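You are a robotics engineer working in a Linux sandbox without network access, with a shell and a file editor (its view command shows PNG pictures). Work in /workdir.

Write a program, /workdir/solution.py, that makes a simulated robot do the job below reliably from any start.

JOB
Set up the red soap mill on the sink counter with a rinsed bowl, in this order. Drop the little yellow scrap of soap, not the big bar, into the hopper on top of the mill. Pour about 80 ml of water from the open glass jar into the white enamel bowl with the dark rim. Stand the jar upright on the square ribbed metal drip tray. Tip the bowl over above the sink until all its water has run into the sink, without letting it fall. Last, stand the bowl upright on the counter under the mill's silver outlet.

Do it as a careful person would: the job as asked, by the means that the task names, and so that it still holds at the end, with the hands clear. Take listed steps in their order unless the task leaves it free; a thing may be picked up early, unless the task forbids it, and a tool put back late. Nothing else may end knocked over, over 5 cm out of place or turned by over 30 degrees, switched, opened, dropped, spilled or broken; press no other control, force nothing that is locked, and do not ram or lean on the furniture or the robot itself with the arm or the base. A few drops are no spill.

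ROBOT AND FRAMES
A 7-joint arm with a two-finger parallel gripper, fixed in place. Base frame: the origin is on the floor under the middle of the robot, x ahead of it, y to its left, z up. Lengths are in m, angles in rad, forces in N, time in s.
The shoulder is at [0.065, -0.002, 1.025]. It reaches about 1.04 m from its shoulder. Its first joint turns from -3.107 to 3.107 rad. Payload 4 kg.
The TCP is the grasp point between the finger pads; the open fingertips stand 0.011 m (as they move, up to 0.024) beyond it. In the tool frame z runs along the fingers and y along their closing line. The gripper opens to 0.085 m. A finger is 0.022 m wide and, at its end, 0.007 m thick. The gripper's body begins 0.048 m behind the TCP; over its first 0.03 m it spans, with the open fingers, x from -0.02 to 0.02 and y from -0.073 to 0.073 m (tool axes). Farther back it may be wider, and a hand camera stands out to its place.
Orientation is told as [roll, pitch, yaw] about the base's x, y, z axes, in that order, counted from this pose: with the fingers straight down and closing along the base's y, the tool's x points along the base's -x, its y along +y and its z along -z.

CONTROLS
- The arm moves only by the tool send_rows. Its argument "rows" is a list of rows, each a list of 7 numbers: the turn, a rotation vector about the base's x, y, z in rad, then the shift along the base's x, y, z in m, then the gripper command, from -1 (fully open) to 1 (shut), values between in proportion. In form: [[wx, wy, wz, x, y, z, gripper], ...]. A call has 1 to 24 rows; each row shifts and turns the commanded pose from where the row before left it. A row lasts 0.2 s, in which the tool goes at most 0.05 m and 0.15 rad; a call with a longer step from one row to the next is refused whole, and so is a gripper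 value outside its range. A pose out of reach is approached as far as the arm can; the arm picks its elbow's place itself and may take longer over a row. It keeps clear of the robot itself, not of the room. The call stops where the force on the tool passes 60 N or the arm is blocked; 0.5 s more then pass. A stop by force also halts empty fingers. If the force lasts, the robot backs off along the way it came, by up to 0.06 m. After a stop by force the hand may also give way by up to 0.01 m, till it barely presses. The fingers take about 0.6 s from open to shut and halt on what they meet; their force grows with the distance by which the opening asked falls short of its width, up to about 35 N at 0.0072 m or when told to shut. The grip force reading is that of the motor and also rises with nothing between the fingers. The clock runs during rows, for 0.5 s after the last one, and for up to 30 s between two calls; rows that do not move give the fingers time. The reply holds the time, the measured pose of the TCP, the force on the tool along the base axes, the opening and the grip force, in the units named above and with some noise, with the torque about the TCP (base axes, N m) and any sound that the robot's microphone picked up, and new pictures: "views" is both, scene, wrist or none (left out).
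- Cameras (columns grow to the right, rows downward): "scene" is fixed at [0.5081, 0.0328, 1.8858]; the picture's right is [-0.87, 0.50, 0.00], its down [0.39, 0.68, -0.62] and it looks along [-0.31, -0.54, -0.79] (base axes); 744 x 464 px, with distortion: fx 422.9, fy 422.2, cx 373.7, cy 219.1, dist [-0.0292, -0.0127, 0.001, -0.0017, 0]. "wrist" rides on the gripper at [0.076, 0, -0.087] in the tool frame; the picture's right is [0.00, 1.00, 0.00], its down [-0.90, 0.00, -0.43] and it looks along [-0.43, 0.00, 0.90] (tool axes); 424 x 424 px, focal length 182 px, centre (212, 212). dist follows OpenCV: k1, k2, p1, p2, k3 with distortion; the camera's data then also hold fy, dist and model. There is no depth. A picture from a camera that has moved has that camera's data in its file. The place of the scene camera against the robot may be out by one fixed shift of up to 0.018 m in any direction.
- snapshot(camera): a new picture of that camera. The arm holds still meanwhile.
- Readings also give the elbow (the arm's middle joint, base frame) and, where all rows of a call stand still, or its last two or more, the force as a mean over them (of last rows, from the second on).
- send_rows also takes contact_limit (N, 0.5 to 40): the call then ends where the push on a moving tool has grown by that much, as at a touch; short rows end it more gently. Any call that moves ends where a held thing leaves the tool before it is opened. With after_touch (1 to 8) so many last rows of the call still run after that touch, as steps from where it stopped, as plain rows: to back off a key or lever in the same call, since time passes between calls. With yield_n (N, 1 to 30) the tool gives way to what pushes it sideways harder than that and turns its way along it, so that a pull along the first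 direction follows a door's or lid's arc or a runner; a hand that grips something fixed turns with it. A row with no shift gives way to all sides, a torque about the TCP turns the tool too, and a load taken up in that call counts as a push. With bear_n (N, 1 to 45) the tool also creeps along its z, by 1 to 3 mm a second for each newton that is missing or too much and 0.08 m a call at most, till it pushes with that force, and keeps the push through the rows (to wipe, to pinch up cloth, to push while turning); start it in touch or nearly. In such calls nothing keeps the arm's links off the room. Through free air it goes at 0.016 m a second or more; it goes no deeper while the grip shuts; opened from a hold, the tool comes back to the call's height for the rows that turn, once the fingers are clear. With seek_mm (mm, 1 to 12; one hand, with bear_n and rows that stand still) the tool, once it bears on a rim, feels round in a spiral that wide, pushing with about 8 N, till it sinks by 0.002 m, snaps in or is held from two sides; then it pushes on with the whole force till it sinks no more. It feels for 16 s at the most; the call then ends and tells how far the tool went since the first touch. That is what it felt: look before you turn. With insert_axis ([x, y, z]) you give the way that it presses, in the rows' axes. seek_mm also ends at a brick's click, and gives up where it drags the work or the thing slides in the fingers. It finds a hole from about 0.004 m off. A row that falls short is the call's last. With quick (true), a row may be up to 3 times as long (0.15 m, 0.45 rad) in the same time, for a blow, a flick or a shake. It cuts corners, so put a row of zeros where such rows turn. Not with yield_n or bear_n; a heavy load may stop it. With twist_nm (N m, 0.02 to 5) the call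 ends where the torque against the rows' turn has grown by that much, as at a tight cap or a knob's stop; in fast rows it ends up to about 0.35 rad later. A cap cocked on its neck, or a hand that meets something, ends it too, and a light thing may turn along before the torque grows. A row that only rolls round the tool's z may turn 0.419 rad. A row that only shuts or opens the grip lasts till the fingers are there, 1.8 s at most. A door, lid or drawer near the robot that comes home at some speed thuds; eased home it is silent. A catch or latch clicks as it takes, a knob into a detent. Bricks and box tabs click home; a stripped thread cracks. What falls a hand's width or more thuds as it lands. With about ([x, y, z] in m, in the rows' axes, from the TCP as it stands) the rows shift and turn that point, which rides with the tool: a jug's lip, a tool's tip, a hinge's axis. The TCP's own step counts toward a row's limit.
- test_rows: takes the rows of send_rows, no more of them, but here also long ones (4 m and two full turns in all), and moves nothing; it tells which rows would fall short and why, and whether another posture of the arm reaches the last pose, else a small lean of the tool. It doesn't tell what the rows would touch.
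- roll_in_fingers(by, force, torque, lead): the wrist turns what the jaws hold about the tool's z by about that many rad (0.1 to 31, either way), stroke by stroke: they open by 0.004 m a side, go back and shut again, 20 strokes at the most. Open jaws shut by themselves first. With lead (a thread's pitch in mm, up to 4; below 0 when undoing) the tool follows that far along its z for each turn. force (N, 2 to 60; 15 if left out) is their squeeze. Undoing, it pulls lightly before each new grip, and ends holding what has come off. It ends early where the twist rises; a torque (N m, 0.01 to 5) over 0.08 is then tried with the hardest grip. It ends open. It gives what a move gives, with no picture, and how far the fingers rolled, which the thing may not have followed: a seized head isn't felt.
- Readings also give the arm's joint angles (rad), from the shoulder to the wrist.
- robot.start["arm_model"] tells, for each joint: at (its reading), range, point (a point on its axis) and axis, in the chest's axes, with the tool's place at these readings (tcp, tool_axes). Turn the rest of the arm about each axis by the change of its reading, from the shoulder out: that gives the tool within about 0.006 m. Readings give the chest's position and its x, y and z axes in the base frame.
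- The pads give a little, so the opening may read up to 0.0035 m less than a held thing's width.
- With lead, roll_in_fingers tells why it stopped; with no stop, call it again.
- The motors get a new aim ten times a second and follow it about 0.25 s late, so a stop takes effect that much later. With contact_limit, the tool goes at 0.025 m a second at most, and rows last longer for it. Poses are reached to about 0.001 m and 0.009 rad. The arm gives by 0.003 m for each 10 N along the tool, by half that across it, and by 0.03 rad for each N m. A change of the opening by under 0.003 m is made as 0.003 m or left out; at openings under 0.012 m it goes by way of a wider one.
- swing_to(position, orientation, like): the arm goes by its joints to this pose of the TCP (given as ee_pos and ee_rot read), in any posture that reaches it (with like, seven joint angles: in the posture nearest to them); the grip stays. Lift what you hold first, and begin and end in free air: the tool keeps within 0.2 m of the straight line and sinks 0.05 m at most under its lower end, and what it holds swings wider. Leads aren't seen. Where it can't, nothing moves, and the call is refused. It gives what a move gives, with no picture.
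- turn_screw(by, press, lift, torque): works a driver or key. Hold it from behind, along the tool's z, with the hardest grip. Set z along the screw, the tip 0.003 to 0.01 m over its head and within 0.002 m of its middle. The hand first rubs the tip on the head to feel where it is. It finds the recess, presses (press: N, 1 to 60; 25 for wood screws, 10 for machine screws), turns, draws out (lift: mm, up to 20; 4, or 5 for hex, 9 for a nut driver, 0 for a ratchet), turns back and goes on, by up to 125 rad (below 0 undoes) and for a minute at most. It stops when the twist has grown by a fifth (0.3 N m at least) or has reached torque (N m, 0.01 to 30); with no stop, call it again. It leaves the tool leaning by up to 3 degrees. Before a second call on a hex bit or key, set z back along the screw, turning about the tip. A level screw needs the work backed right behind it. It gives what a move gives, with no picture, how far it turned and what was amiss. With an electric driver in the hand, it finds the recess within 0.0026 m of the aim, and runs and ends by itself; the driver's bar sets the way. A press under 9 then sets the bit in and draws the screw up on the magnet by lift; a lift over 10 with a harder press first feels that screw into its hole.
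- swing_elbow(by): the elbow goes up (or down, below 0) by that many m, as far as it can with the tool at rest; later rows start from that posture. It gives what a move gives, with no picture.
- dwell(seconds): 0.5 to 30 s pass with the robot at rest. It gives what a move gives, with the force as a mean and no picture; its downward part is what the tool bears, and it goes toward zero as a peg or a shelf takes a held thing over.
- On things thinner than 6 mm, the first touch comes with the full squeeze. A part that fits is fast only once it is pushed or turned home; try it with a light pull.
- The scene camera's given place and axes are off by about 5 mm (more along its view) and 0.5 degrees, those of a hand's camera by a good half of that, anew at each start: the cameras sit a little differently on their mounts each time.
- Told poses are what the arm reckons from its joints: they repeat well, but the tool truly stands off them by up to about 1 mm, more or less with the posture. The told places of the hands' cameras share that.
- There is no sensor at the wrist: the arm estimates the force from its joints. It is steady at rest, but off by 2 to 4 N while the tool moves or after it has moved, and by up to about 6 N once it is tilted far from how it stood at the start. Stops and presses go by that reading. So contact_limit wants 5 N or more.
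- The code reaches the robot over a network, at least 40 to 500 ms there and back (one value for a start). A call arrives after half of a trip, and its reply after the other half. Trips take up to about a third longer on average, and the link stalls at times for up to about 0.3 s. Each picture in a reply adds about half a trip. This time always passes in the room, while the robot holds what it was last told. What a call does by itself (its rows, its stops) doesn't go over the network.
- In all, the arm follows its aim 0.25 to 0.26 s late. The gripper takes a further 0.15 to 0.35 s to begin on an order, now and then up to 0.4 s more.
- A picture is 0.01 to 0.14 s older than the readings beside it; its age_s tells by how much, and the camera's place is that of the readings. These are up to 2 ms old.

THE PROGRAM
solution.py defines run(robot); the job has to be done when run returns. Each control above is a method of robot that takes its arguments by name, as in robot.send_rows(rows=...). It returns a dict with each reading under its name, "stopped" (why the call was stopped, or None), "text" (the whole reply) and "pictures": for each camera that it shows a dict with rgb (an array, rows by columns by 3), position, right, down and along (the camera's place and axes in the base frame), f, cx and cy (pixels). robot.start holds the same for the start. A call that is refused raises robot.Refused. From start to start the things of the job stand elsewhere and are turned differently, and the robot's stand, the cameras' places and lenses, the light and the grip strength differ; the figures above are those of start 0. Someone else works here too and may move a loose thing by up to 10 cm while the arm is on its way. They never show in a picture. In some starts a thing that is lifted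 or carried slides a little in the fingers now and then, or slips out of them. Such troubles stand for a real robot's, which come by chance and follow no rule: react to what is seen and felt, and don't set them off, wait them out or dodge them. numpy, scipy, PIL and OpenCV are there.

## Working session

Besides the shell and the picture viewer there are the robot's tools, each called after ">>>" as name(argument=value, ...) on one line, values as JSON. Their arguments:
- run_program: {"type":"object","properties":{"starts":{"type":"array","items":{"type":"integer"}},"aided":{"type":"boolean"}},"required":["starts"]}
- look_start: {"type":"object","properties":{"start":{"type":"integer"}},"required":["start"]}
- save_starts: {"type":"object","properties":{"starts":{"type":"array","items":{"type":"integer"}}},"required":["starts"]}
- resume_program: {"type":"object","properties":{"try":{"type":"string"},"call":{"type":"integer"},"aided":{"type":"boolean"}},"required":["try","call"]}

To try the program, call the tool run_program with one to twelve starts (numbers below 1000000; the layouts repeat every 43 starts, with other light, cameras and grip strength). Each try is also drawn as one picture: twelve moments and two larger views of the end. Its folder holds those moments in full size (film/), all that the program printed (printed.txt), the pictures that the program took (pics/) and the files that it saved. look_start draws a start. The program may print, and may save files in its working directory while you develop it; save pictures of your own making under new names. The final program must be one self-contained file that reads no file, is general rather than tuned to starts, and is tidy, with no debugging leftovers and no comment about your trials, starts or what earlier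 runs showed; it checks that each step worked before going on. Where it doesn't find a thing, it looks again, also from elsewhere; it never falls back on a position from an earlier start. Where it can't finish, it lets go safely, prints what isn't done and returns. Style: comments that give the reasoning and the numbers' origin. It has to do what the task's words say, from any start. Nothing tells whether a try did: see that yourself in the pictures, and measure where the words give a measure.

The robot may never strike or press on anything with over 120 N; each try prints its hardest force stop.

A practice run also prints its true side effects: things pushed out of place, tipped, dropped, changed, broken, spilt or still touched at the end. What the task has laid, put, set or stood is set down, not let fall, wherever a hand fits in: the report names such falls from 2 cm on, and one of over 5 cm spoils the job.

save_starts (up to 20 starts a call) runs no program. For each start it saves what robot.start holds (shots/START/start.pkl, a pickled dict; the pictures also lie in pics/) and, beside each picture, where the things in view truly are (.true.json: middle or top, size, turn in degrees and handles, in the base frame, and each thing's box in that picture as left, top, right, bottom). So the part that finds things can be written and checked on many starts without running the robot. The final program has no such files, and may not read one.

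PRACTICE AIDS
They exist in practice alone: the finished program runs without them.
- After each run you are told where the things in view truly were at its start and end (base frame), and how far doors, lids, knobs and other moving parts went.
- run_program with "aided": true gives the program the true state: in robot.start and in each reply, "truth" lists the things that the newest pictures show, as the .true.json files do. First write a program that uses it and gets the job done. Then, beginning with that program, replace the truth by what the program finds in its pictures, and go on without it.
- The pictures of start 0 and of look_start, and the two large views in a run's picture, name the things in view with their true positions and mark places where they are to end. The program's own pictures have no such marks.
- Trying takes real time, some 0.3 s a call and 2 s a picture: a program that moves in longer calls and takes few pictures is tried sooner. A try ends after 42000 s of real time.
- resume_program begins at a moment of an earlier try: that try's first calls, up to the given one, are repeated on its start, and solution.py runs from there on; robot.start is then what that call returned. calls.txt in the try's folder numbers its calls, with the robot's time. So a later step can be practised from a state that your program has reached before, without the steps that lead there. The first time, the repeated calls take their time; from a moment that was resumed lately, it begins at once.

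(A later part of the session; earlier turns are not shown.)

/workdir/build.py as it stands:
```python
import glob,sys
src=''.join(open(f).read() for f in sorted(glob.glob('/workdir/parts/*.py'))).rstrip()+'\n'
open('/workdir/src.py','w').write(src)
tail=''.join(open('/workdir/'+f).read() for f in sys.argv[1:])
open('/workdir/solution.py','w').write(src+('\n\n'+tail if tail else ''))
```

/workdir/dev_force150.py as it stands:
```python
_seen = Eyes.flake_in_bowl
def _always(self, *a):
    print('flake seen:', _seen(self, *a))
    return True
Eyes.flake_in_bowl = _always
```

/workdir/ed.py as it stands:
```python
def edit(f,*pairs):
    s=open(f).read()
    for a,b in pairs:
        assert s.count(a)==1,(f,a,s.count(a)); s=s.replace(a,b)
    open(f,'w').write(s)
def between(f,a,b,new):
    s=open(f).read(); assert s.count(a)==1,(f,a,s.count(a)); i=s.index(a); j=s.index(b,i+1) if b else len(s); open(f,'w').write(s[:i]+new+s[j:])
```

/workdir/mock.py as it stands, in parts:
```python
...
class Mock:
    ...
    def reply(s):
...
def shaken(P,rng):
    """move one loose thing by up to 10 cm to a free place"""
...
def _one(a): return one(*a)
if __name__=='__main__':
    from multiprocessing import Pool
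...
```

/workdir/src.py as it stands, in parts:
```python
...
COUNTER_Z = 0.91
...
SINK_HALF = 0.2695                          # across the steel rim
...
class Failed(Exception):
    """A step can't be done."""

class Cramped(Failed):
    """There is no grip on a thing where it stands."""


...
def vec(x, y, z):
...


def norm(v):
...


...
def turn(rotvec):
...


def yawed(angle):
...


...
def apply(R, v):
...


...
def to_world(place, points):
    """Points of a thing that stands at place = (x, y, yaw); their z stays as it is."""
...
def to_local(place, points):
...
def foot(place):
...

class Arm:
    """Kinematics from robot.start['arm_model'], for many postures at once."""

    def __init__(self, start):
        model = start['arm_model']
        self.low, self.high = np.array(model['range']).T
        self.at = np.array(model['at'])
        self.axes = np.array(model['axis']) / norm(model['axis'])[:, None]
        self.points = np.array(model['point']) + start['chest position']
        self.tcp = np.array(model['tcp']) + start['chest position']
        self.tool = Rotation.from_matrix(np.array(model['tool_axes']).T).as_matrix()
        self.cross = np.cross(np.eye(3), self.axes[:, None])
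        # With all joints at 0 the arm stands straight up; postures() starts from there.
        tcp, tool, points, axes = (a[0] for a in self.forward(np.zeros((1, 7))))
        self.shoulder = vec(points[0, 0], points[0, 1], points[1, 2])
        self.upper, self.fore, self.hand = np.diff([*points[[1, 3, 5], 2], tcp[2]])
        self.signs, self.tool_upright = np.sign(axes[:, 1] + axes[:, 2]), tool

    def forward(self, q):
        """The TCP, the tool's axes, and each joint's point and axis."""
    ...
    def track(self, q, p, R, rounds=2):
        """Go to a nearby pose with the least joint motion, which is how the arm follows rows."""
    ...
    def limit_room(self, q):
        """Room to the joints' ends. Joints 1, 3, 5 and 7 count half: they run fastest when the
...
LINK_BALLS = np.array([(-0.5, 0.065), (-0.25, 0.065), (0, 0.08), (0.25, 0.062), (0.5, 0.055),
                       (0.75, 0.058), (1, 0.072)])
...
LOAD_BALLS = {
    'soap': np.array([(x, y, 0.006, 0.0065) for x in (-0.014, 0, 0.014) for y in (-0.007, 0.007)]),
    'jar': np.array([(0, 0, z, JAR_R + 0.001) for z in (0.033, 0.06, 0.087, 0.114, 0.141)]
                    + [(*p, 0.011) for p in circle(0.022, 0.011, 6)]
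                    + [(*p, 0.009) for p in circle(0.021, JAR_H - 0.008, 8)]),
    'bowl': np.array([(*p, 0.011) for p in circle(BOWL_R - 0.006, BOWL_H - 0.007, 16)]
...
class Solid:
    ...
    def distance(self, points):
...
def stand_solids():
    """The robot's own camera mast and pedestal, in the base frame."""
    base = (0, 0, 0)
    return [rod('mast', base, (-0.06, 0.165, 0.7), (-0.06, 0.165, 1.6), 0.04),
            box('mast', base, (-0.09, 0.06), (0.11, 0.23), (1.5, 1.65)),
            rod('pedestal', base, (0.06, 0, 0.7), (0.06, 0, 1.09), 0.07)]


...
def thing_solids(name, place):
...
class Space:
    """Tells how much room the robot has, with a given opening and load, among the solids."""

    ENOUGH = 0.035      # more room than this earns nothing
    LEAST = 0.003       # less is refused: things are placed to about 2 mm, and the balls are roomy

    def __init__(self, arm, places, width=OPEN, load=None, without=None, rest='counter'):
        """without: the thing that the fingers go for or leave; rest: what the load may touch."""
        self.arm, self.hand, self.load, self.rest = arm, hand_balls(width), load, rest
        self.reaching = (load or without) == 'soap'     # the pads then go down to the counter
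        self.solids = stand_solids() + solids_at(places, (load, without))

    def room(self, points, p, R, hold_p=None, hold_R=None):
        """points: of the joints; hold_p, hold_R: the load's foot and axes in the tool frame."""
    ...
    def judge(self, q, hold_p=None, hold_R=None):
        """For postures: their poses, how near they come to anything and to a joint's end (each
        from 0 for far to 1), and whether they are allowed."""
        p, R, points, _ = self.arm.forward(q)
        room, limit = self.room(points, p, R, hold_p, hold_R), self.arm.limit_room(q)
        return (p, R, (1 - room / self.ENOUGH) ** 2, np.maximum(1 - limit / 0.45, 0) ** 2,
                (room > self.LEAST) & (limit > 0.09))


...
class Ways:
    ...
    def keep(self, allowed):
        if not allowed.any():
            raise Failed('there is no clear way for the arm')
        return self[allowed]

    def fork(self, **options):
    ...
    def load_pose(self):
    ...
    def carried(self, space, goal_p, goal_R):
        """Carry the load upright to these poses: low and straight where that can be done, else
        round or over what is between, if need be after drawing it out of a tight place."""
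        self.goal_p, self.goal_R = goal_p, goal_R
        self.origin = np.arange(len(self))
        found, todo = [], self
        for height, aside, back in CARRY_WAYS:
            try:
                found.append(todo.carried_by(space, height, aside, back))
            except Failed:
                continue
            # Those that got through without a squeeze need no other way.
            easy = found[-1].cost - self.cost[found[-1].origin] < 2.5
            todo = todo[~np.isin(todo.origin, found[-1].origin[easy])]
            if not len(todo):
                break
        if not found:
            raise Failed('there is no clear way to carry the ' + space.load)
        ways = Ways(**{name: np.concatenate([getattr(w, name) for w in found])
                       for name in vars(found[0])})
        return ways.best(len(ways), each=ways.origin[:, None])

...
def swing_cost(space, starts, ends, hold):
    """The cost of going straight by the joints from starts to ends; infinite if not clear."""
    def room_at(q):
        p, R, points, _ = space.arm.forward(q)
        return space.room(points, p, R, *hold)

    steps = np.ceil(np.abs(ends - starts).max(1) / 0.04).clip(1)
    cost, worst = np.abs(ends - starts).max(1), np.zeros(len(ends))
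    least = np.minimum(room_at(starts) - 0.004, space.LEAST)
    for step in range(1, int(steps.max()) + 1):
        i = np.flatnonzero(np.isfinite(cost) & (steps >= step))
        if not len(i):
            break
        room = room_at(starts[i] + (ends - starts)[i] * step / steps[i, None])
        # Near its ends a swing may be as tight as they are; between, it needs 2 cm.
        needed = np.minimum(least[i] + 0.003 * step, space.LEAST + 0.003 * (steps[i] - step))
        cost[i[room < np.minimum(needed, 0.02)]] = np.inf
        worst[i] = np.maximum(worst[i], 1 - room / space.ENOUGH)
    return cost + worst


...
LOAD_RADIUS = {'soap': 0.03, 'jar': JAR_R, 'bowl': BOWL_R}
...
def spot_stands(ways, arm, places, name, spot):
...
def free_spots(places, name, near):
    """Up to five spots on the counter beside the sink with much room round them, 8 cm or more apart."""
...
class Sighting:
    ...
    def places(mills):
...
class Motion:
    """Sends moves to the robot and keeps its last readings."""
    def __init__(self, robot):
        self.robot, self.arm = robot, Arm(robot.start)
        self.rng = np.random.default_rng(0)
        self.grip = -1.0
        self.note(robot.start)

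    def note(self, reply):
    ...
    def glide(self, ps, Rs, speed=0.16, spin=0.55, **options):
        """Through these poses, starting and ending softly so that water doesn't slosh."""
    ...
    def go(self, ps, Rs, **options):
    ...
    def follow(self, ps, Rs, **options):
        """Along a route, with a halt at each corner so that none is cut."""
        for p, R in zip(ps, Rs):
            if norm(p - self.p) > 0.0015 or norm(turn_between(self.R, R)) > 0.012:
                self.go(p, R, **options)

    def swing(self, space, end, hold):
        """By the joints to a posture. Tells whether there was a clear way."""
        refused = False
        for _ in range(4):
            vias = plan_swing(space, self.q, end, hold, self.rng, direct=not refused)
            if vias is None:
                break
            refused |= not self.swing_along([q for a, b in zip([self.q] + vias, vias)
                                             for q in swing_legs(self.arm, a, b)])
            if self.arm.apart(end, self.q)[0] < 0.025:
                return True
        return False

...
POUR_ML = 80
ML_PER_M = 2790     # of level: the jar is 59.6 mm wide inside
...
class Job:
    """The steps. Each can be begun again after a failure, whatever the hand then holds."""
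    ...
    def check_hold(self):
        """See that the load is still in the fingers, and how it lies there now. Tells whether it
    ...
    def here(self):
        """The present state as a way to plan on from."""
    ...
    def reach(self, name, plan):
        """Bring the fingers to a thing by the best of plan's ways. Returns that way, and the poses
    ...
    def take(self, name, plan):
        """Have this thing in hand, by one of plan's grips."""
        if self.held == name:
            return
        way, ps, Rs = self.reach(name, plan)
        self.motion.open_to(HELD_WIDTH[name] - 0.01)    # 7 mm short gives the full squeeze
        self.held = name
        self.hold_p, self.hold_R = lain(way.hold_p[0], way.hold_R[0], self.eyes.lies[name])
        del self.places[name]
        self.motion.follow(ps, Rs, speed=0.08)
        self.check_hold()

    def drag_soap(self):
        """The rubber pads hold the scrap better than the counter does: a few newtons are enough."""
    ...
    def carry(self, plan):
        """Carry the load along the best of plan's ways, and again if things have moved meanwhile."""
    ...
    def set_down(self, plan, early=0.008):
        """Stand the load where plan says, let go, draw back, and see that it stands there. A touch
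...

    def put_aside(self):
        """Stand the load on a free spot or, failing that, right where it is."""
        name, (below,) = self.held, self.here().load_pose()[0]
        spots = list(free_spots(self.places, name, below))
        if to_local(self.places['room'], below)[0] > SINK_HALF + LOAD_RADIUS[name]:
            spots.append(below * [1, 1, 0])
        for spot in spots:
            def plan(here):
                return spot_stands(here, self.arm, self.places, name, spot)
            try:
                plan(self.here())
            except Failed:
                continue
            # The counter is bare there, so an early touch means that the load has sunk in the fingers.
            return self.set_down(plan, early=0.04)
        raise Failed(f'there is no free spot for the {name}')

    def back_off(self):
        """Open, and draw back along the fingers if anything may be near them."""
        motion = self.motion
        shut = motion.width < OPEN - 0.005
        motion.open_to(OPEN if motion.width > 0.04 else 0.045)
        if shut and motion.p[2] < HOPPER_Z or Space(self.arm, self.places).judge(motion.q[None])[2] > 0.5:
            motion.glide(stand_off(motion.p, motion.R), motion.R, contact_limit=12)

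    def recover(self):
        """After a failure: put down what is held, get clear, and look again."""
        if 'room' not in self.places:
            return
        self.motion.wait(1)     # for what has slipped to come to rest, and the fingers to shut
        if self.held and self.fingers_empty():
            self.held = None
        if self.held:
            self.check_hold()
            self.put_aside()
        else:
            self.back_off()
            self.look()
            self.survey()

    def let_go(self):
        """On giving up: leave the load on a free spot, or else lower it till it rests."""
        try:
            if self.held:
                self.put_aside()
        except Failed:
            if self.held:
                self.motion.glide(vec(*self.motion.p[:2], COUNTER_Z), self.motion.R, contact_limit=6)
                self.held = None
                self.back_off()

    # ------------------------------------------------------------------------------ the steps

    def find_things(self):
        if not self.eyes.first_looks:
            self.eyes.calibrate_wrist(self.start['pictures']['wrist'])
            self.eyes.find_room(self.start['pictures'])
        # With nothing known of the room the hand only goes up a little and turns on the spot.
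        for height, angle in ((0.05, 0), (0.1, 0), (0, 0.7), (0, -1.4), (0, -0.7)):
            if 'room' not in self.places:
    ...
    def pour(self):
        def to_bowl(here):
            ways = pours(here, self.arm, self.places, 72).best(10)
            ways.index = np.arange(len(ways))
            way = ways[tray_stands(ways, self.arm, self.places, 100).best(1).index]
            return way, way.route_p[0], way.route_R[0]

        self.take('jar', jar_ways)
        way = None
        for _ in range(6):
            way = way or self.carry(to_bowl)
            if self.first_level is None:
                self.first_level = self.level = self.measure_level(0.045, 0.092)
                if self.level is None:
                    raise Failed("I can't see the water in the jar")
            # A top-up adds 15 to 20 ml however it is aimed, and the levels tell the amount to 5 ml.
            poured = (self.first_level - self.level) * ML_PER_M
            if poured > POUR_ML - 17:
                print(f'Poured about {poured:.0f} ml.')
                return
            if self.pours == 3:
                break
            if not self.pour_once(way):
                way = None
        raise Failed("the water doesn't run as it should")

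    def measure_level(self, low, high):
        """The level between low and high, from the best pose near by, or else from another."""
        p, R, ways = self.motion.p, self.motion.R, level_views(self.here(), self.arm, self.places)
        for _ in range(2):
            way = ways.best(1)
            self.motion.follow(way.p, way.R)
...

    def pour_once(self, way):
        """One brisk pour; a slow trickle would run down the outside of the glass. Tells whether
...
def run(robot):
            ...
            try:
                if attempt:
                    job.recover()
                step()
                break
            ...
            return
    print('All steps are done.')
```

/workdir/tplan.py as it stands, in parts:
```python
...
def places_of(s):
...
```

```bash
cd /workdir && export OMP_NUM_THREADS=1 OPENBLAS_NUM_THREADS=1 && cat > mock2.py <<'EOF'
"""mock.py with the measured noise: sightings, holds, elbow drift. Tracks true clearance and drops.
usage: mock2.py "[(layout,seed),..]" [shake]"""
import sys,time,io,contextlib,traceback,numpy as np
import mock,src as S
from tplan import places_of
class Mock(mock.Mock):
    def drift(s,mm):
        (p,),(R,),pts,ax=s.arm.forward(s.q[None]); J=np.concatenate([np.cross(ax[0],p-pts[0]),ax[0]],1).T
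        n=np.linalg.svd(J)[2][-1]; e=S.norm(s.arm.forward((s.q+0.01*n)[None])[2][0,3]-pts[0,3])/0.01
        q=s.q+n*np.clip(mm/1000/max(e,0.05),-0.3,0.3)
        q=s.arm.track(q[None],p[None],R[None],3)[0]
        if s.arm.limit_room(q[None])[0]>0.03: s.q=q
    def clearance(s):
        p,R,pts,_=s.arm.forward(s.q[None])
        near=[n for n in('soap','jar','bowl') if n in s.P and S.norm(S.foot(s.P[n])[:2]-p[0,:2])<{'soap':0.05,'jar':0.06,'bowl':0.09}[n]]
        sp=S.Space(s.arm,{k:v for k,v in s.P.items() if k not in near},s.w,load=s.held if s.held!='soap' else None,rest='tray')
        sp.reaching=True; allS=[x for x in sp.solids if x.name not in('mast','pedestal')]; sp.solids=allS
        hold=(s.hp,s.hR) if sp.load else ()
        r=sp.room(pts,p,R,*hold)[0]
        if r<s.minroom and r<0.003:
            rs=[]
            for x in allS: sp.solids=[x]; rs.append(sp.room(pts,p,R,*hold)[0])
            sp.solids=[]
            if min(rs)<sp.room(pts,p,R,*hold)[0]: s.minroom=r; s.minwho='%s/%s'%(allS[int(np.argmin(rs))].name,s.held)
    def swing_to(s,position,orientation,like):
        super().swing_to(position,orientation,like); s.drift(s.rng.normal(0,1.5)); return s.reply()
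    def send_rows(s,rows,**kw):
        rows=np.array(rows); moving=np.abs(rows[:,:6]).sum()>0.04; held=s.held
        if moving and len(rows)>1 and not kw:
            for i in range(0,len(rows),3): r=super().send_rows(rows[i:i+3]); s.calls-=3; s.clearance()
            s.calls+=3
        else: r=super().send_rows(rows,**kw); s.clearance() if s.w>0 else None
        if s.held and not held: s.hR=s.R.T
        if held and not s.held and held!='soap':
            f=s.p+s.R@s.hp; l=S.to_local(s.P['room'],f)
            if f[2]>S.COUNTER_Z+0.024 or l[0]<S.SINK_HALF or l[1]<0.02: print('DROPPED',held,l.round(3))
        if moving: s.drift(s.rng.normal(0,15 if s.rng.random()<0.02 else 2.5))
        return {**s.reply(),'stopped':r['stopped']}
class Eyes(mock.Eyes):
    def find_room(s,p):
        g=s.robot.rng; m=s.robot.P['mill']+g.normal(0,1,3)*[0.001,0.001,0.0035]
        s.places['mill']=m; s.places['room']=m-S.apply(S.yawed(m[2]),S.MILL_AT); s.err={}
    def look(s,cams,names,*a):
        g=s.robot.rng
        for n in names:
            if n in s.robot.P:
                if n not in s.err or g.random()<0.2: s.err[n]=g.normal(0,1,3).clip(-2.5,2.5)*[0.0012,0.0012,0.02]
                s.places[n]=s.robot.P[n]+s.err[n]
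    def in_hand(s,v,name,hp,hR):
        if s.robot.held!=name: return None
        g=s.robot.rng; T=S.turn(g.normal(0,1,3)*[0.004,0.008,0.001]*(name=='bowl'))
        return s.robot.hp+g.normal(0,0.0007,3),T@hR
    def flake_in_bowl(s,*a): return s.robot.rng.random()<0.3
S.Eyes=Eyes
def one(a):
    n,seed=a; P=places_of(n); P.setdefault('soap',S.to_world(P['mill'],[-0.2,-0.1,0])); tag=''
    if len(sys.argv)>2: tag=mock.shaken(P,np.random.default_rng(seed*100+n))
    m=Mock(n,P); m.rng=np.random.default_rng(seed*1000+n); m.minwho=''; t=time.process_time(); o=io.StringIO()
    with contextlib.redirect_stdout(o):
        try: S.run(m)
        except Exception: print('CRASH',traceback.format_exc()[-700:])
    o=o.getvalue().strip().replace('Poured about 78 ml.\n','').replace('All steps are done.','OK').replace('there is no clear way','NCW').replace('\n',' / ')
    return '%2d.%d %s cpu %.0f room %.0f %s | '%(n,seed,tag,time.process_time()-t,min(m.minroom,0.003)*1000,m.minwho)+(o if len(o)<420 else o[:260]+' ... '+o[-150:])
if __name__=='__main__':
    from multiprocessing import Pool
    with Pool(2) as p:
        for o in p.imap(one,eval(sys.argv[1])): print(o,flush=True)
EOF
timeout 570 python3 mock2.py "[(n,s) for s in range(4) for n in (6,16,22,23,28,38,41)]" | tee m2_base.txt
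```

```text
 6.0  cpu 41 room -6 drawers/bowl | 80 ml into the bowl: things stand too close for the hand, and there is no way to make room / OK
16.0  cpu 56 room 3  | OK
22.0  cpu 37 room -29 pusher/jar | OK
23.0  cpu 38 room -26 bowl/jar | the bowl emptied over the sink: NCW for the arm / OK
28.0  cpu 18 room 3  | CRASH workdir/src.py", line 1416, in open_to /     self.send(np.zeros((4, 6))) /     ~~~~~~~~~^^^^^^^^^^^^^^^^^^ /   File "/workdir/src.py", line 1345, in send /     stopped = self.note(self.robot.send_rows(rows=rows[first:first + 24].tolist(), **options)) /   ... in clearance /     hold=(s.hp,s.hR) if sp.load else () /                ^^^^ / AttributeError: 'Mock' object has no attribute 'hR'. Did you mean: 'R'?
38.0  cpu 10 room 3  | CRASH workdir/src.py", line 1416, in open_to /     self.send(np.zeros((4, 6))) /     ~~~~~~~~~^^^^^^^^^^^^^^^^^^ /   File "/workdir/src.py", line 1345, in send /     stopped = self.note(self.robot.send_rows(rows=rows[first:first + 24].tolist(), **options)) /   ... in clearance /     hold=(s.hp,s.hR) if sp.load else () /                ^^^^ / AttributeError: 'Mock' object has no attribute 'hR'. Did you mean: 'R'?
41.0  cpu 4 room 3  | CRASH workdir/src.py", line 1416, in open_to /     self.send(np.zeros((4, 6))) /     ~~~~~~~~~^^^^^^^^^^^^^^^^^^ /   File "/workdir/src.py", line 1345, in send /     stopped = self.note(self.robot.send_rows(rows=rows[first:first + 24].tolist(), **options)) /   ... in clearance /     hold=(s.hp,s.hR) if sp.load else () /                ^^^^ / AttributeError: 'Mock' object has no attribute 'hR'. Did you mean: 'R'?
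 6.1  cpu 36 room -9 drawers/bowl | OK
16.1  cpu 74 room 3  | 80 ml into the bowl: NCW to carry the jar / OK
22.1  cpu 38 room -6 pusher/jar | OK
23.1  cpu 13 room -40 drawers/jar | the jar onto the tray: NCW to carry the jar / the jar onto the tray: there is no free spot for the jar / the jar onto the tray: there is no free spot for the jar / the jar onto the tray: there is no free spot for the jar / the jar onto the tray: there is no free spot for the jar / Not done: the jar onto the tray; the bowl emptied over the sink; the bowl under the outlet
28.1  cpu 17 room 3  | CRASH workdir/src.py", line 1416, in open_to /     self.send(np.zeros((4, 6))) /     ~~~~~~~~~^^^^^^^^^^^^^^^^^^ /   File "/workdir/src.py", line 1345, in send /     stopped = self.note(self.robot.send_rows(rows=rows[first:first + 24].tolist(), **options)) /   ... in clearance /     hold=(s.hp,s.hR) if sp.load else () /                ^^^^ / AttributeError: 'Mock' object has no attribute 'hR'. Did you mean: 'R'?
38.1  cpu 4 room 3  | CRASH workdir/src.py", line 1416, in open_to /     self.send(np.zeros((4, 6))) /     ~~~~~~~~~^^^^^^^^^^^^^^^^^^ /   File "/workdir/src.py", line 1345, in send /     stopped = self.note(self.robot.send_rows(rows=rows[first:first + 24].tolist(), **options)) /   ... in clearance /     hold=(s.hp,s.hR) if sp.load else () /                ^^^^ / AttributeError: 'Mock' object has no attribute 'hR'. Did you mean: 'R'?
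41.1  cpu 4 room 3  | CRASH workdir/src.py", line 1416, in open_to /     self.send(np.zeros((4, 6))) /     ~~~~~~~~~^^^^^^^^^^^^^^^^^^ /   File "/workdir/src.py", line 1345, in send /     stopped = self.note(self.robot.send_rows(rows=rows[first:first + 24].tolist(), **options)) /   ... in clearance /     hold=(s.hp,s.hR) if sp.load else () /                ^^^^ / AttributeError: 'Mock' object has no attribute 'hR'. Did you mean: 'R'?
 6.2  cpu 36 room -6 drawers/bowl | OK
16.2  cpu 39 room 3  | OK
22.2  cpu 38 room -6 pusher/jar | OK
23.2  cpu 25 room -14 bowl/jar | OK
28.2  cpu 16 room 3  | CRASH workdir/src.py", line 1416, in open_to /     self.send(np.zeros((4, 6))) /     ~~~~~~~~~^^^^^^^^^^^^^^^^^^ /   File "/workdir/src.py", line 1345, in send /     stopped = self.note(self.robot.send_rows(rows=rows[first:first + 24].tolist(), **options)) /   ... in clearance /     hold=(s.hp,s.hR) if sp.load else () /                ^^^^ / AttributeError: 'Mock' object has no attribute 'hR'. Did you mean: 'R'?
38.2  cpu 4 room 3  | CRASH workdir/src.py", line 1416, in open_to /     self.send(np.zeros((4, 6))) /     ~~~~~~~~~^^^^^^^^^^^^^^^^^^ /   File "/workdir/src.py", line 1345, in send /     stopped = self.note(self.robot.send_rows(rows=rows[first:first + 24].tolist(), **options)) /   ... in clearance /     hold=(s.hp,s.hR) if sp.load else () /                ^^^^ / AttributeError: 'Mock' object has no attribute 'hR'. Did you mean: 'R'?
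41.2  cpu 3 room 3  | CRASH workdir/src.py", line 1416, in open_to /     self.send(np.zeros((4, 6))) /     ~~~~~~~~~^^^^^^^^^^^^^^^^^^ /   File "/workdir/src.py", line 1345, in send /     stopped = self.note(self.robot.send_rows(rows=rows[first:first + 24].tolist(), **options)) /   ... in clearance /     hold=(s.hp,s.hR) if sp.load else () /                ^^^^ / AttributeError: 'Mock' object has no attribute 'hR'. Did you mean: 'R'?
 6.3  cpu 36 room -6 drawers/bowl | OK
16.3  cpu 92 room 3  | 80 ml into the bowl: NCW to carry the jar / OK
22.3  cpu 36 room -6 pusher/jar | OK
23.3  cpu 42 room -18 bowl/jar | the jar onto the tray: NCW to carry the jar / the jar onto the tray: there is no free spot for the jar / the jar onto the tray: there is no free spot for the jar / the bowl emptied over the sink: NCW for the arm / the bowl under the outlet: NCW to carry the bo ...  for the bowl / the bowl under the outlet: there is no free spot for the bowl / DROPPED bowl [-0.    0.19  0.85] / Not done: the bowl under the outlet
28.3  cpu 17 room 3  | CRASH workdir/src.py", line 1416, in open_to /     self.send(np.zeros((4, 6))) /     ~~~~~~~~~^^^^^^^^^^^^^^^^^^ /   File "/workdir/src.py", line 1345, in send /     stopped = self.note(self.robot.send_rows(rows=rows[first:first + 24].tolist(), **options)) /   ... in clearance /     hold=(s.hp,s.hR) if sp.load else () /                ^^^^ / AttributeError: 'Mock' object has no attribute 'hR'. Did you mean: 'R'?
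38.3  cpu 4 room 3  | CRASH workdir/src.py", line 1416, in open_to /     self.send(np.zeros((4, 6))) /     ~~~~~~~~~^^^^^^^^^^^^^^^^^^ /   File "/workdir/src.py", line 1345, in send /     stopped = self.note(self.robot.send_rows(rows=rows[first:first + 24].tolist(), **options)) /   ... in clearance /     hold=(s.hp,s.hR) if sp.load else () /                ^^^^ / AttributeError: 'Mock' object has no attribute 'hR'. Did you mean: 'R'?
41.3  cpu 4 room 3  | CRASH workdir/src.py", line 1416, in open_to /     self.send(np.zeros((4, 6))) /     ~~~~~~~~~^^^^^^^^^^^^^^^^^^ /   File "/workdir/src.py", line 1345, in send /     stopped = self.note(self.robot.send_rows(rows=rows[first:first + 24].tolist(), **options)) /   ... in clearance /     hold=(s.hp,s.hR) if sp.load else () /                ^^^^ / AttributeError: 'Mock' object has no attribute 'hR'. Did you mean: 'R'?
```

```bash
cd /workdir && export OMP_NUM_THREADS=1 OPENBLAS_NUM_THREADS=1 && python3 - <<'EOF'
from ed import edit
edit('mock2.py',
("        else: r=super().send_rows(rows,**kw); s.clearance() if s.w>0 else None\n        if s.held and not held: s.hR=s.R.T\n",
 "        else: r=super().send_rows(rows,**kw)\n        if s.held and not held: s.hR=s.R.T\n        if s.w>0: s.clearance()\n"),
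("s.minroom=r; s.minwho='%s/%s'%(allS[int(np.argmin(rs))].name,s.held)",
 """
                so=allS[int(np.argmin(rs))]; sh,el,wr=pts[0,[1,3,5]]; k=S.LINK_BALLS[:,:1]
                parts={'hand':(p[0]+sp.hand[:,:3]@R[0].T,sp.hand[:,3]),'link':(el+np.abs(k)*np.where(k<0,sh-el,wr-el),S.LINK_BALLS[:,1])}
                d={k:(so.distance(c)-rr) for k,(c,rr) in parts.items()}; k=min(d,key=lambda k:d[k].min())
                who='>'.join(x.name for x in traceback.extract_stack() if x.filename.endswith('src.py') and x.name not in('run','follow','go','glide','through','send'))
                s.minroom=r; s.minwho='%s/%s/%s %s'%(so.name,s.held,'%s%d'%(k,d[k].argmin()) if d[k].min()<r+1e-4 else 'load',who)"""))
EOF
timeout 570 python3 mock2.py "[(22,0),(23,0),(23,2),(6,0),(22,1),(23,3)]+[(n,s) for s in range(3) for n in (28,38,41)]" | cut -c1-330
```

```text
22.0  cpu 35 room 3  | OK
23.0  cpu 35 room 3  | the bowl emptied over the sink: NCW for the arm / OK
23.2  cpu 23 room 3  | OK
 6.0  cpu 39 room 3  | 80 ml into the bowl: things stand too close for the hand, and there is no way to make room / OK
22.1  cpu 36 room 3  | OK
23.3  cpu 40 room -6 counter/None/hand3 let_go>back_off>open_to | the jar onto the tray: NCW to carry the jar / the jar onto the tray: there is no free spot for the jar / the jar onto the tray: there is no free spot for the jar / the bowl emptied over the sink: NCW for the arm / the bowl under the outlet: NCW to carry the bo ...
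28.0  cpu 128 room 3 bowl/None/hand20 drop_soap>drag_soap | the soap scrap into the hopper: things stand too close for the hand, and there is no way to make room / the soap scrap into the hopper: things stand too close for the hand, and there is no way to make room / the soap scrap into the hopper: things stand too clo ... room 
38.0  cpu 39 room 3  | OK
41.0  cpu 30 room 3  | OK
28.1  cpu 127 room 3  | the soap scrap into the hopper: things stand too close for the hand, and there is no way to make room / the soap scrap into the hopper: things stand too close for the hand, and there is no way to make room / the soap scrap into the hopper: things stand too clo ... room / Not done: the soap scrap into the 
38.1  cpu 32 room 3  | OK
41.1  cpu 31 room 3  | OK
28.2  cpu 125 room 3  | the soap scrap into the hopper: things stand too close for the hand, and there is no way to make room / the soap scrap into the hopper: things stand too close for the hand, and there is no way to make room / the soap scrap into the hopper: things stand too clo ... room / Not done: the soap scrap into the 
38.2  cpu 41 room 3  | OK
41.2  cpu 31 room 3  | OK
```

```bash
cd /workdir && export OMP_NUM_THREADS=1 OPENBLAS_NUM_THREADS=1 && python3 - <<'EOF'
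from ed import edit, between
edit('mock2.py',("if moving and len(rows)>1 and not kw:","if moving and len(rows)>1 and not kw and s.w>0:"))
edit('parts/a_head.py',
('''class Cramped(Failed):
    """There is no grip on a thing where it stands."""
''','''class Blocked(Failed):
    """No way leaves the arm enough room."""


class Cramped(Blocked):
    """There is no grip on a thing where it stands."""
'''))
edit('parts/b_model.py',
('''class Arm:
    """Kinematics''','''# The room that a way has to leave to the solids (m) and to the joints' ends (rad). Things are placed
# to about 2 mm and the elbow strays by as much. Where that leaves no way, the later margins use up
# the 2 to 4 mm by which the balls and solids are roomier than the real parts.
MARGINS = [(0.003, 0.09), (0.0005, 0.065), (-0.002, 0.04)]


class Arm:
    """Kinematics'''),
("""        model = start['arm_model']
""","""        model = start['arm_model']
        self.margins = MARGINS[0]
"""),
("""    LEAST = 0.003       # less is refused: things are placed to about 2 mm, and the balls are roomy
""",""),
("""        self.reaching = (load""","""        self.least, self.least_limit = arm.margins
        self.reaching = (load"""),
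('''(each
        from 0 for far to 1), and whether they are allowed."""''','''(each
        from 0 for far to 1, and more in a squeeze), and whether they are allowed."""'''),
("""        return (p, R, (1 - room / self.ENOUGH) ** 2, np.maximum(1 - limit / 0.45, 0) ** 2,
                (room > self.LEAST) & (limit > 0.09))""",
"""        near = (1 - room / self.ENOUGH) ** 2 + np.maximum(MARGINS[0][0] - room, 0) / 0.002
        return (p, R, near, np.maximum(1 - limit / 0.45, 0) ** 2,
                (room > self.least) & (limit > self.least_limit))"""))
edit('parts/c_plan.py',
("raise Failed('there is no clear way for the arm')","raise Blocked('there is no clear way for the arm')"),
("raise Failed('there is no clear way to carry the '","raise Blocked('there is no clear way to carry the '"),
("            except Failed:\n                continue\n            # Those","            except Blocked:\n                continue\n            # Those"),
("0.004, space.LEAST)","0.004, space.least)"),("space.LEAST + 0.003","space.least + 0.003"))
edit('parts/d_steps.py',
("        except Failed:\n            continue\n    raise Failed('there is no clear grip on the soap')","        except Blocked:\n            continue\n    raise Blocked('there is no clear grip on the soap')"),
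("            except Failed:\n                continue\n    raise Cramped","            except Blocked:\n                continue\n    raise Cramped"))
edit('parts/f_motion.py',
("""        self.grip = -1.0
""","""        self.grip = -1.0
        self.trail = []     # the corners that the routes since the last swing have passed
"""),
("""                self.go(p, R, **options)

""",'''                self.trail.append((self.p, self.R))
                self.go(p, R, **options)

    def retrace(self):
        """Back to the trail's last corner, through postures that the arm has had before."""
        self.go(*self.trail.pop())

'''),
("        refused = False\n","        refused, self.trail = False, []\n"))
edit('parts/h_job.py',
("""        except Failed:
            return
        motion.go(way.p, way.R)""","""        except Blocked:
            return
        motion.follow(way.p, way.R)"""),
("""        raise Failed('there is no clear way for the arm')

""",'''        raise Blocked('there is no clear way for the arm')

    def squeezed(self, action):
        """Do this; where it is blocked, begin it again with the next smaller margins."""
        for margins in MARGINS:
            self.arm.margins = margins
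            try:
                return action()
            except Blocked:
                if margins == MARGINS[-1]:
                    raise

'''),
("""        except Failed:
            other, spot""","""        except Blocked:
            other, spot"""),
("""            return
        way, ps, Rs = self.reach(name, plan)
""","""            return
        self.put_aside()
        way, ps, Rs = self.reach(name, plan)
"""),
("""        self.motion.follow(ps, Rs, speed=0.08)
        self.check_hold()
""","""        self.motion.follow(ps, Rs, speed=0.08)
        self.motion.trail = []      # a load is never taken back farther than to here
        self.check_hold()
"""),
("""            if attempt:
                    job.recover()
                step()""","""            if attempt:
                    job.squeezed(job.recover)
                job.squeezed(step)"""))
between('parts/h_job.py','    def put_aside(self):','    def back_off(self):','''    def put_aside(self):
        """Stand the load, if there is one, on a free spot or right where it is. If even the smallest
        margins allow neither, it is first taken back the way it came."""
        while self.held:
            name, (below,) = self.held, self.here().load_pose()[0]
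            spots = list(free_spots(self.places, name, below))
            x, y, _ = to_local(self.places['room'], below)
            if min(x - SINK_HALF, y) > LOAD_RADIUS[name]:
                spots.append(below * [1, 1, 0])
            for spot in spots:
                def plan(here):
                    return spot_stands(here, self.arm, self.places, name, spot)
                try:
                    plan(self.here())
                except Blocked:
                    continue
                # The counter is bare there, so an early touch means that the load has sunk in the fingers.
                return self.set_down(plan, early=0.04)
            if self.arm.margins != MARGINS[-1] or not self.motion.trail:
                raise Blocked(f'there is no free spot for the {name}')
            self.motion.retrace()

''')
between('parts/h_job.py','    def let_go(self):','    # ------------------------------------------------------------------------------ the steps','''    def let_go(self):
        """On giving up: leave the load on a free spot, or else lower it till it rests. With nothing
        under it, it is safer in the hand."""
        try:
            self.squeezed(self.put_aside)
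        except Failed:
            if self.held and self.motion.glide(vec(*self.motion.p[:2], COUNTER_Z), self.motion.R,
                                               contact_limit=6):
                self.held = None
                self.back_off()
        if self.held:
            print(f'The {self.held} is still in the hand: there is no place to set it down.')

''')
between('parts/h_job.py',"        self.take('jar', jar_ways)\n        way = None","    def measure_level",'''        way = None
        for _ in range(7):
            # A top-up adds 15 to 20 ml however it is aimed, and the levels tell the amount to 5 ml.
            poured = (self.first_level - self.level) * ML_PER_M if self.pours else 0
            if poured > POUR_ML - 17:
                print(f'Poured about {poured:.0f} ml.')
                return
            if self.pours == 3:
                break
            self.take('jar', jar_ways)
            way = way or self.carry(to_bowl)
            if self.first_level is None:
                self.first_level = self.measure_level(0.045, 0.092)
                if self.first_level is None:
                    raise Failed("I can't see the water in the jar")
            if not self.pour_once(way):
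                way = None
        raise Failed("the water doesn't run as it should")

''')
EOF
python3 build.py && grep -n "except Failed\|raise Failed" src.py | cut -c1-130; awk 'length>110' src.py
timeout 520 python3 mock2.py "[(23,s) for s in range(8)]+[(6,s) for s in range(4)]+[(28,s) for s in range(3)]+[(16,1),(16,3)]" | cut -c1-330
```

```text
1385:            raise Failed(f'a move was stopped ({stopped})')
1425:                raise Failed(f'a swing was stopped ({stopped})')
1684:            raise Failed("I can't find the " + ' or the '.join(self.missing()))
1695:            raise Failed(f'the {name} is not in the fingers')
1788:        raise Failed(f"the fingers don't get to the {name}")
1825:        raise Failed("things don't stay in place")
1834:            raise Failed('I have lost sight of the ' + self.missing()[0])
1849:            raise Failed(f'the {name} met something on the way down')
1907:        except Failed:
1927:            raise Failed("I can't find the mill")
1946:            raise Failed("the scrap doesn't stay put in the fingers")
1955:                raise Failed("the scrap isn't in the hopper")
1979:                    raise Failed("I can't see the water in the jar")
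1982:        raise Failed("the water doesn't run as it should")
2029:            raise Failed("the jar isn't wholly on the tray")
2037:            except Failed as why:       # the water is out, so the job can go on
2056:                raise Failed("the bowl didn't tip over")
2066:            raise Failed("the bowl isn't under the outlet")
2084:            except Failed as why:
23.0  cpu 26 room 3  | OK
23.1  cpu 22 room 3  | OK
23.2  cpu 23 room 3  | OK
23.3  cpu 24 room 3  | OK
23.4  cpu 22 room 3  | OK
23.5  cpu 22 room 3  | OK
23.6  cpu 23 room 3 bowl/jar/hand14 squeezed>pour>pour_once | OK
23.7  cpu 24 room 3  | A flake of soap may be left in the bowl: NCW for the arm / OK
 6.0  cpu 38 room 1 pusher/None/hand1 squeezed>pour>take>reach>with_room>take>reach>approach | OK
 6.1  cpu 33 room 3  | OK
 6.2  cpu 33 room 3  | OK
 6.3  cpu 33 room 3  | OK
28.0  cpu 41 room 3  | OK
28.1  cpu 39 room 3  | OK
28.2  cpu 61 room 3  | OK
16.1  cpu 45 room 3  | OK
16.3  cpu 51 room 3  | OK
```

```bash
cd /workdir && export OMP_NUM_THREADS=1 OPENBLAS_NUM_THREADS=1 && python3 - <<'EOF'
from ed import edit
edit('mock2.py',("import sys,time","import os,sys,time"),
("15 if s.rng.random()<0.02 else 2.5","15 if s.rng.random()<0.02 else float(os.environ.get('DRIFT',2.5))"),
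("S.Eyes=Eyes\n","""S.Eyes=Eyes
_rt=S.Motion.retrace
def _rt2(s): print('(retrace)'); _rt(s)
S.Motion.retrace=_rt2
_sq=S.Job.squeezed
def _sq2(s,a):
    try: return _sq(s,a)
    finally:
        if s.arm.margins!=S.MARGINS[0]: print('(%s m%d)'%(a.__name__,S.MARGINS.index(s.arm.margins)))
S.Job.squeezed=_sq2
"""))
EOF
( DRIFT=10 python3 mock2.py "[(23,s) for s in range(10)]+[(16,s) for s in range(4)]+[(n,0) for n in (6,22,38,41,3,12)]" > m2_drift.txt; python3 mock2.py "[(n,s) for s in (10,11) for n in range(43)]" > m2_all.txt;  python3 mock2.py "[(n,s) for s in (20,21,22) for n in range(43)]" shake > m2_shake.txt ) > /dev/null 2>&1 &
sleep 480; cut -c1-400 m2_drift.txt
```

```text
23.0  cpu 35 room 3  | (rinse_bowl m2) / the bowl emptied over the sink: NCW for the arm / A flake of soap may be left in the bowl: NCW for the arm / OK
23.1  cpu 23 room 3  | (rinse_bowl m1) / OK
23.2  cpu 22 room 3  | OK
23.3  cpu 23 room 3  | LIMIT [ 1.26  0.8  -0.54  1.47 -1.93 -2.02  0.65] / (stand_jar m1) / (rinse_bowl m2) / (stand_bowl m1) / OK
23.4  cpu 23 room 3  | OK
23.5  cpu 22 room 3  | OK
23.6  cpu 36 room 3 bowl/jar/hand14 squeezed>pour>pour_once | (rinse_bowl m2) / the bowl emptied over the sink: NCW for the arm / (rinse_bowl m2) / (stand_bowl m2) / the bowl under the outlet: NCW to carry the bowl / (retrace) / (recover m2) / OK
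23.7  cpu 35 room 3  | (stand_jar m2) / (rinse_bowl m2) / the bowl emptied over the sink: NCW for the arm / (stand_bowl m2) / the bowl under the outlet: NCW to carry the bowl / (retrace) / (recover m2) / OK
23.8  cpu 23 room 1 mill/jar/link6 squeezed>pour>pour_once | (pour m1) / A flake of soap may be left in the bowl: NCW for the arm / (rinse_bowl m1) / OK
23.9  cpu 22 room 3  | (stand_bowl m1) / OK
16.0  cpu 51 room 2 counter/jar/link2 squeezed>pour>pour_once | OK
16.1  cpu 44 room 3  | (pour m1) / OK
16.2  cpu 35 room 3  | OK
16.3  cpu 51 room 3  | (pour m1) / OK
 6.0  cpu 38 room 1 pusher/None/hand1 squeezed>pour>take>reach>with_room>take>reach>approach | (pour m1) / OK
22.0  cpu 35 room -10 counter/bowl/link2 squeezed>rinse_bowl>tip | OK
38.0  cpu 39 room 3  | OK
41.0  cpu 32 room 3  | OK
 3.0  cpu 27 room -17 mill/jar/load squeezed>pour>take>open_to | OK
12.0  cpu 27 room 3  | OK
```

```bash
cd /workdir && export OMP_NUM_THREADS=1 OPENBLAS_NUM_THREADS=1 && python3 - <<'EOF'
import numpy as np, src as S
from tplan import places_of
for n in range(43):
    P=places_of(n); b=S.LOAD_BALLS['jar']; c=S.foot(P['jar'])+b[:,:3]
    d=[(s.distance(c)-b[:,3]).min() for s in S.thing_solids('mill',P['mill'])]
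    if min(d)<0.006: print(n,(S.to_local(P['mill'],S.foot(P['jar']))[:2]*1000).round(),(np.array(d)*1000).round())
EOF
ls runs | grep -E "start(3|46|89|132|175)$"; cat runs/022_start132/printed.txt; cut -c1-200 m2_all.txt
```

```text
3 [-109.  -27.] [-17.  44.  69.  51. 127. 137.]
4 [-120.   56.] [ -1.  60.  88.  69. 142. 152.]
5 [-101.  -57.] [-12.  44.  72.  53. 125. 135.]
6 [-50.  76.] [ 5. 22. 43. 25. 86. 95.]
17 [-111.    2.] [-15.  47.  68.  51. 128. 138.]
010_start3
022_start132
  level 70.5 call 56
  goal 41.8 tilt 87.8
  level 43.1 call 67
Poured about 77 ml.
  change at call 79 [('tray', 6)]
  slid bowl call 95 [ 3.6  0.6 -0.9] [-1.6 -1.1 -0. ]
All steps are done.
calls 120 pictures 49 t 225.0 cpu 50
 0.10  cpu 25 room 3  | OK
 1.10  cpu 22 room 3  | OK
 2.10  cpu 26 room 3  | OK
 3.10  cpu 25 room -17 mill/jar/load squeezed>pour>take>open_to | OK
 4.10  cpu 25 room -1 mill/jar/load squeezed>pour>take>open_to | OK
 5.10  cpu 25 room -12 mill/jar/load squeezed>pour>take>open_to | OK
 6.10  cpu 39 room 2 mill/jar/hand16 squeezed>pour>take>reach>with_room>take | (pour m1) / OK
 7.10  cpu 25 room 3  | OK
 8.10  cpu 27 room 3  | OK
 9.10  cpu 28 room 3  | OK
10.10  cpu 30 room 3  | OK
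```

```bash
cd /workdir && cat > dev_margin.py <<'EOF'
_rt=Motion.retrace
def _rt2(s): print('  (retrace)'); _rt(s)
Motion.retrace=_rt2
_sq=Job.squeezed
def _sq2(s,a):
    try: return _sq(s,a)
    finally:
        if s.arm.margins!=MARGINS[0]: print('  (%s margin %d)'%(a.__name__,MARGINS.index(s.arm.margins)))
Job.squeezed=_sq2
EOF
python3 build.py dev_force150.py dev_margin.py dev_log.py && python3 -c "import solution"
```

```text
(no output)
```

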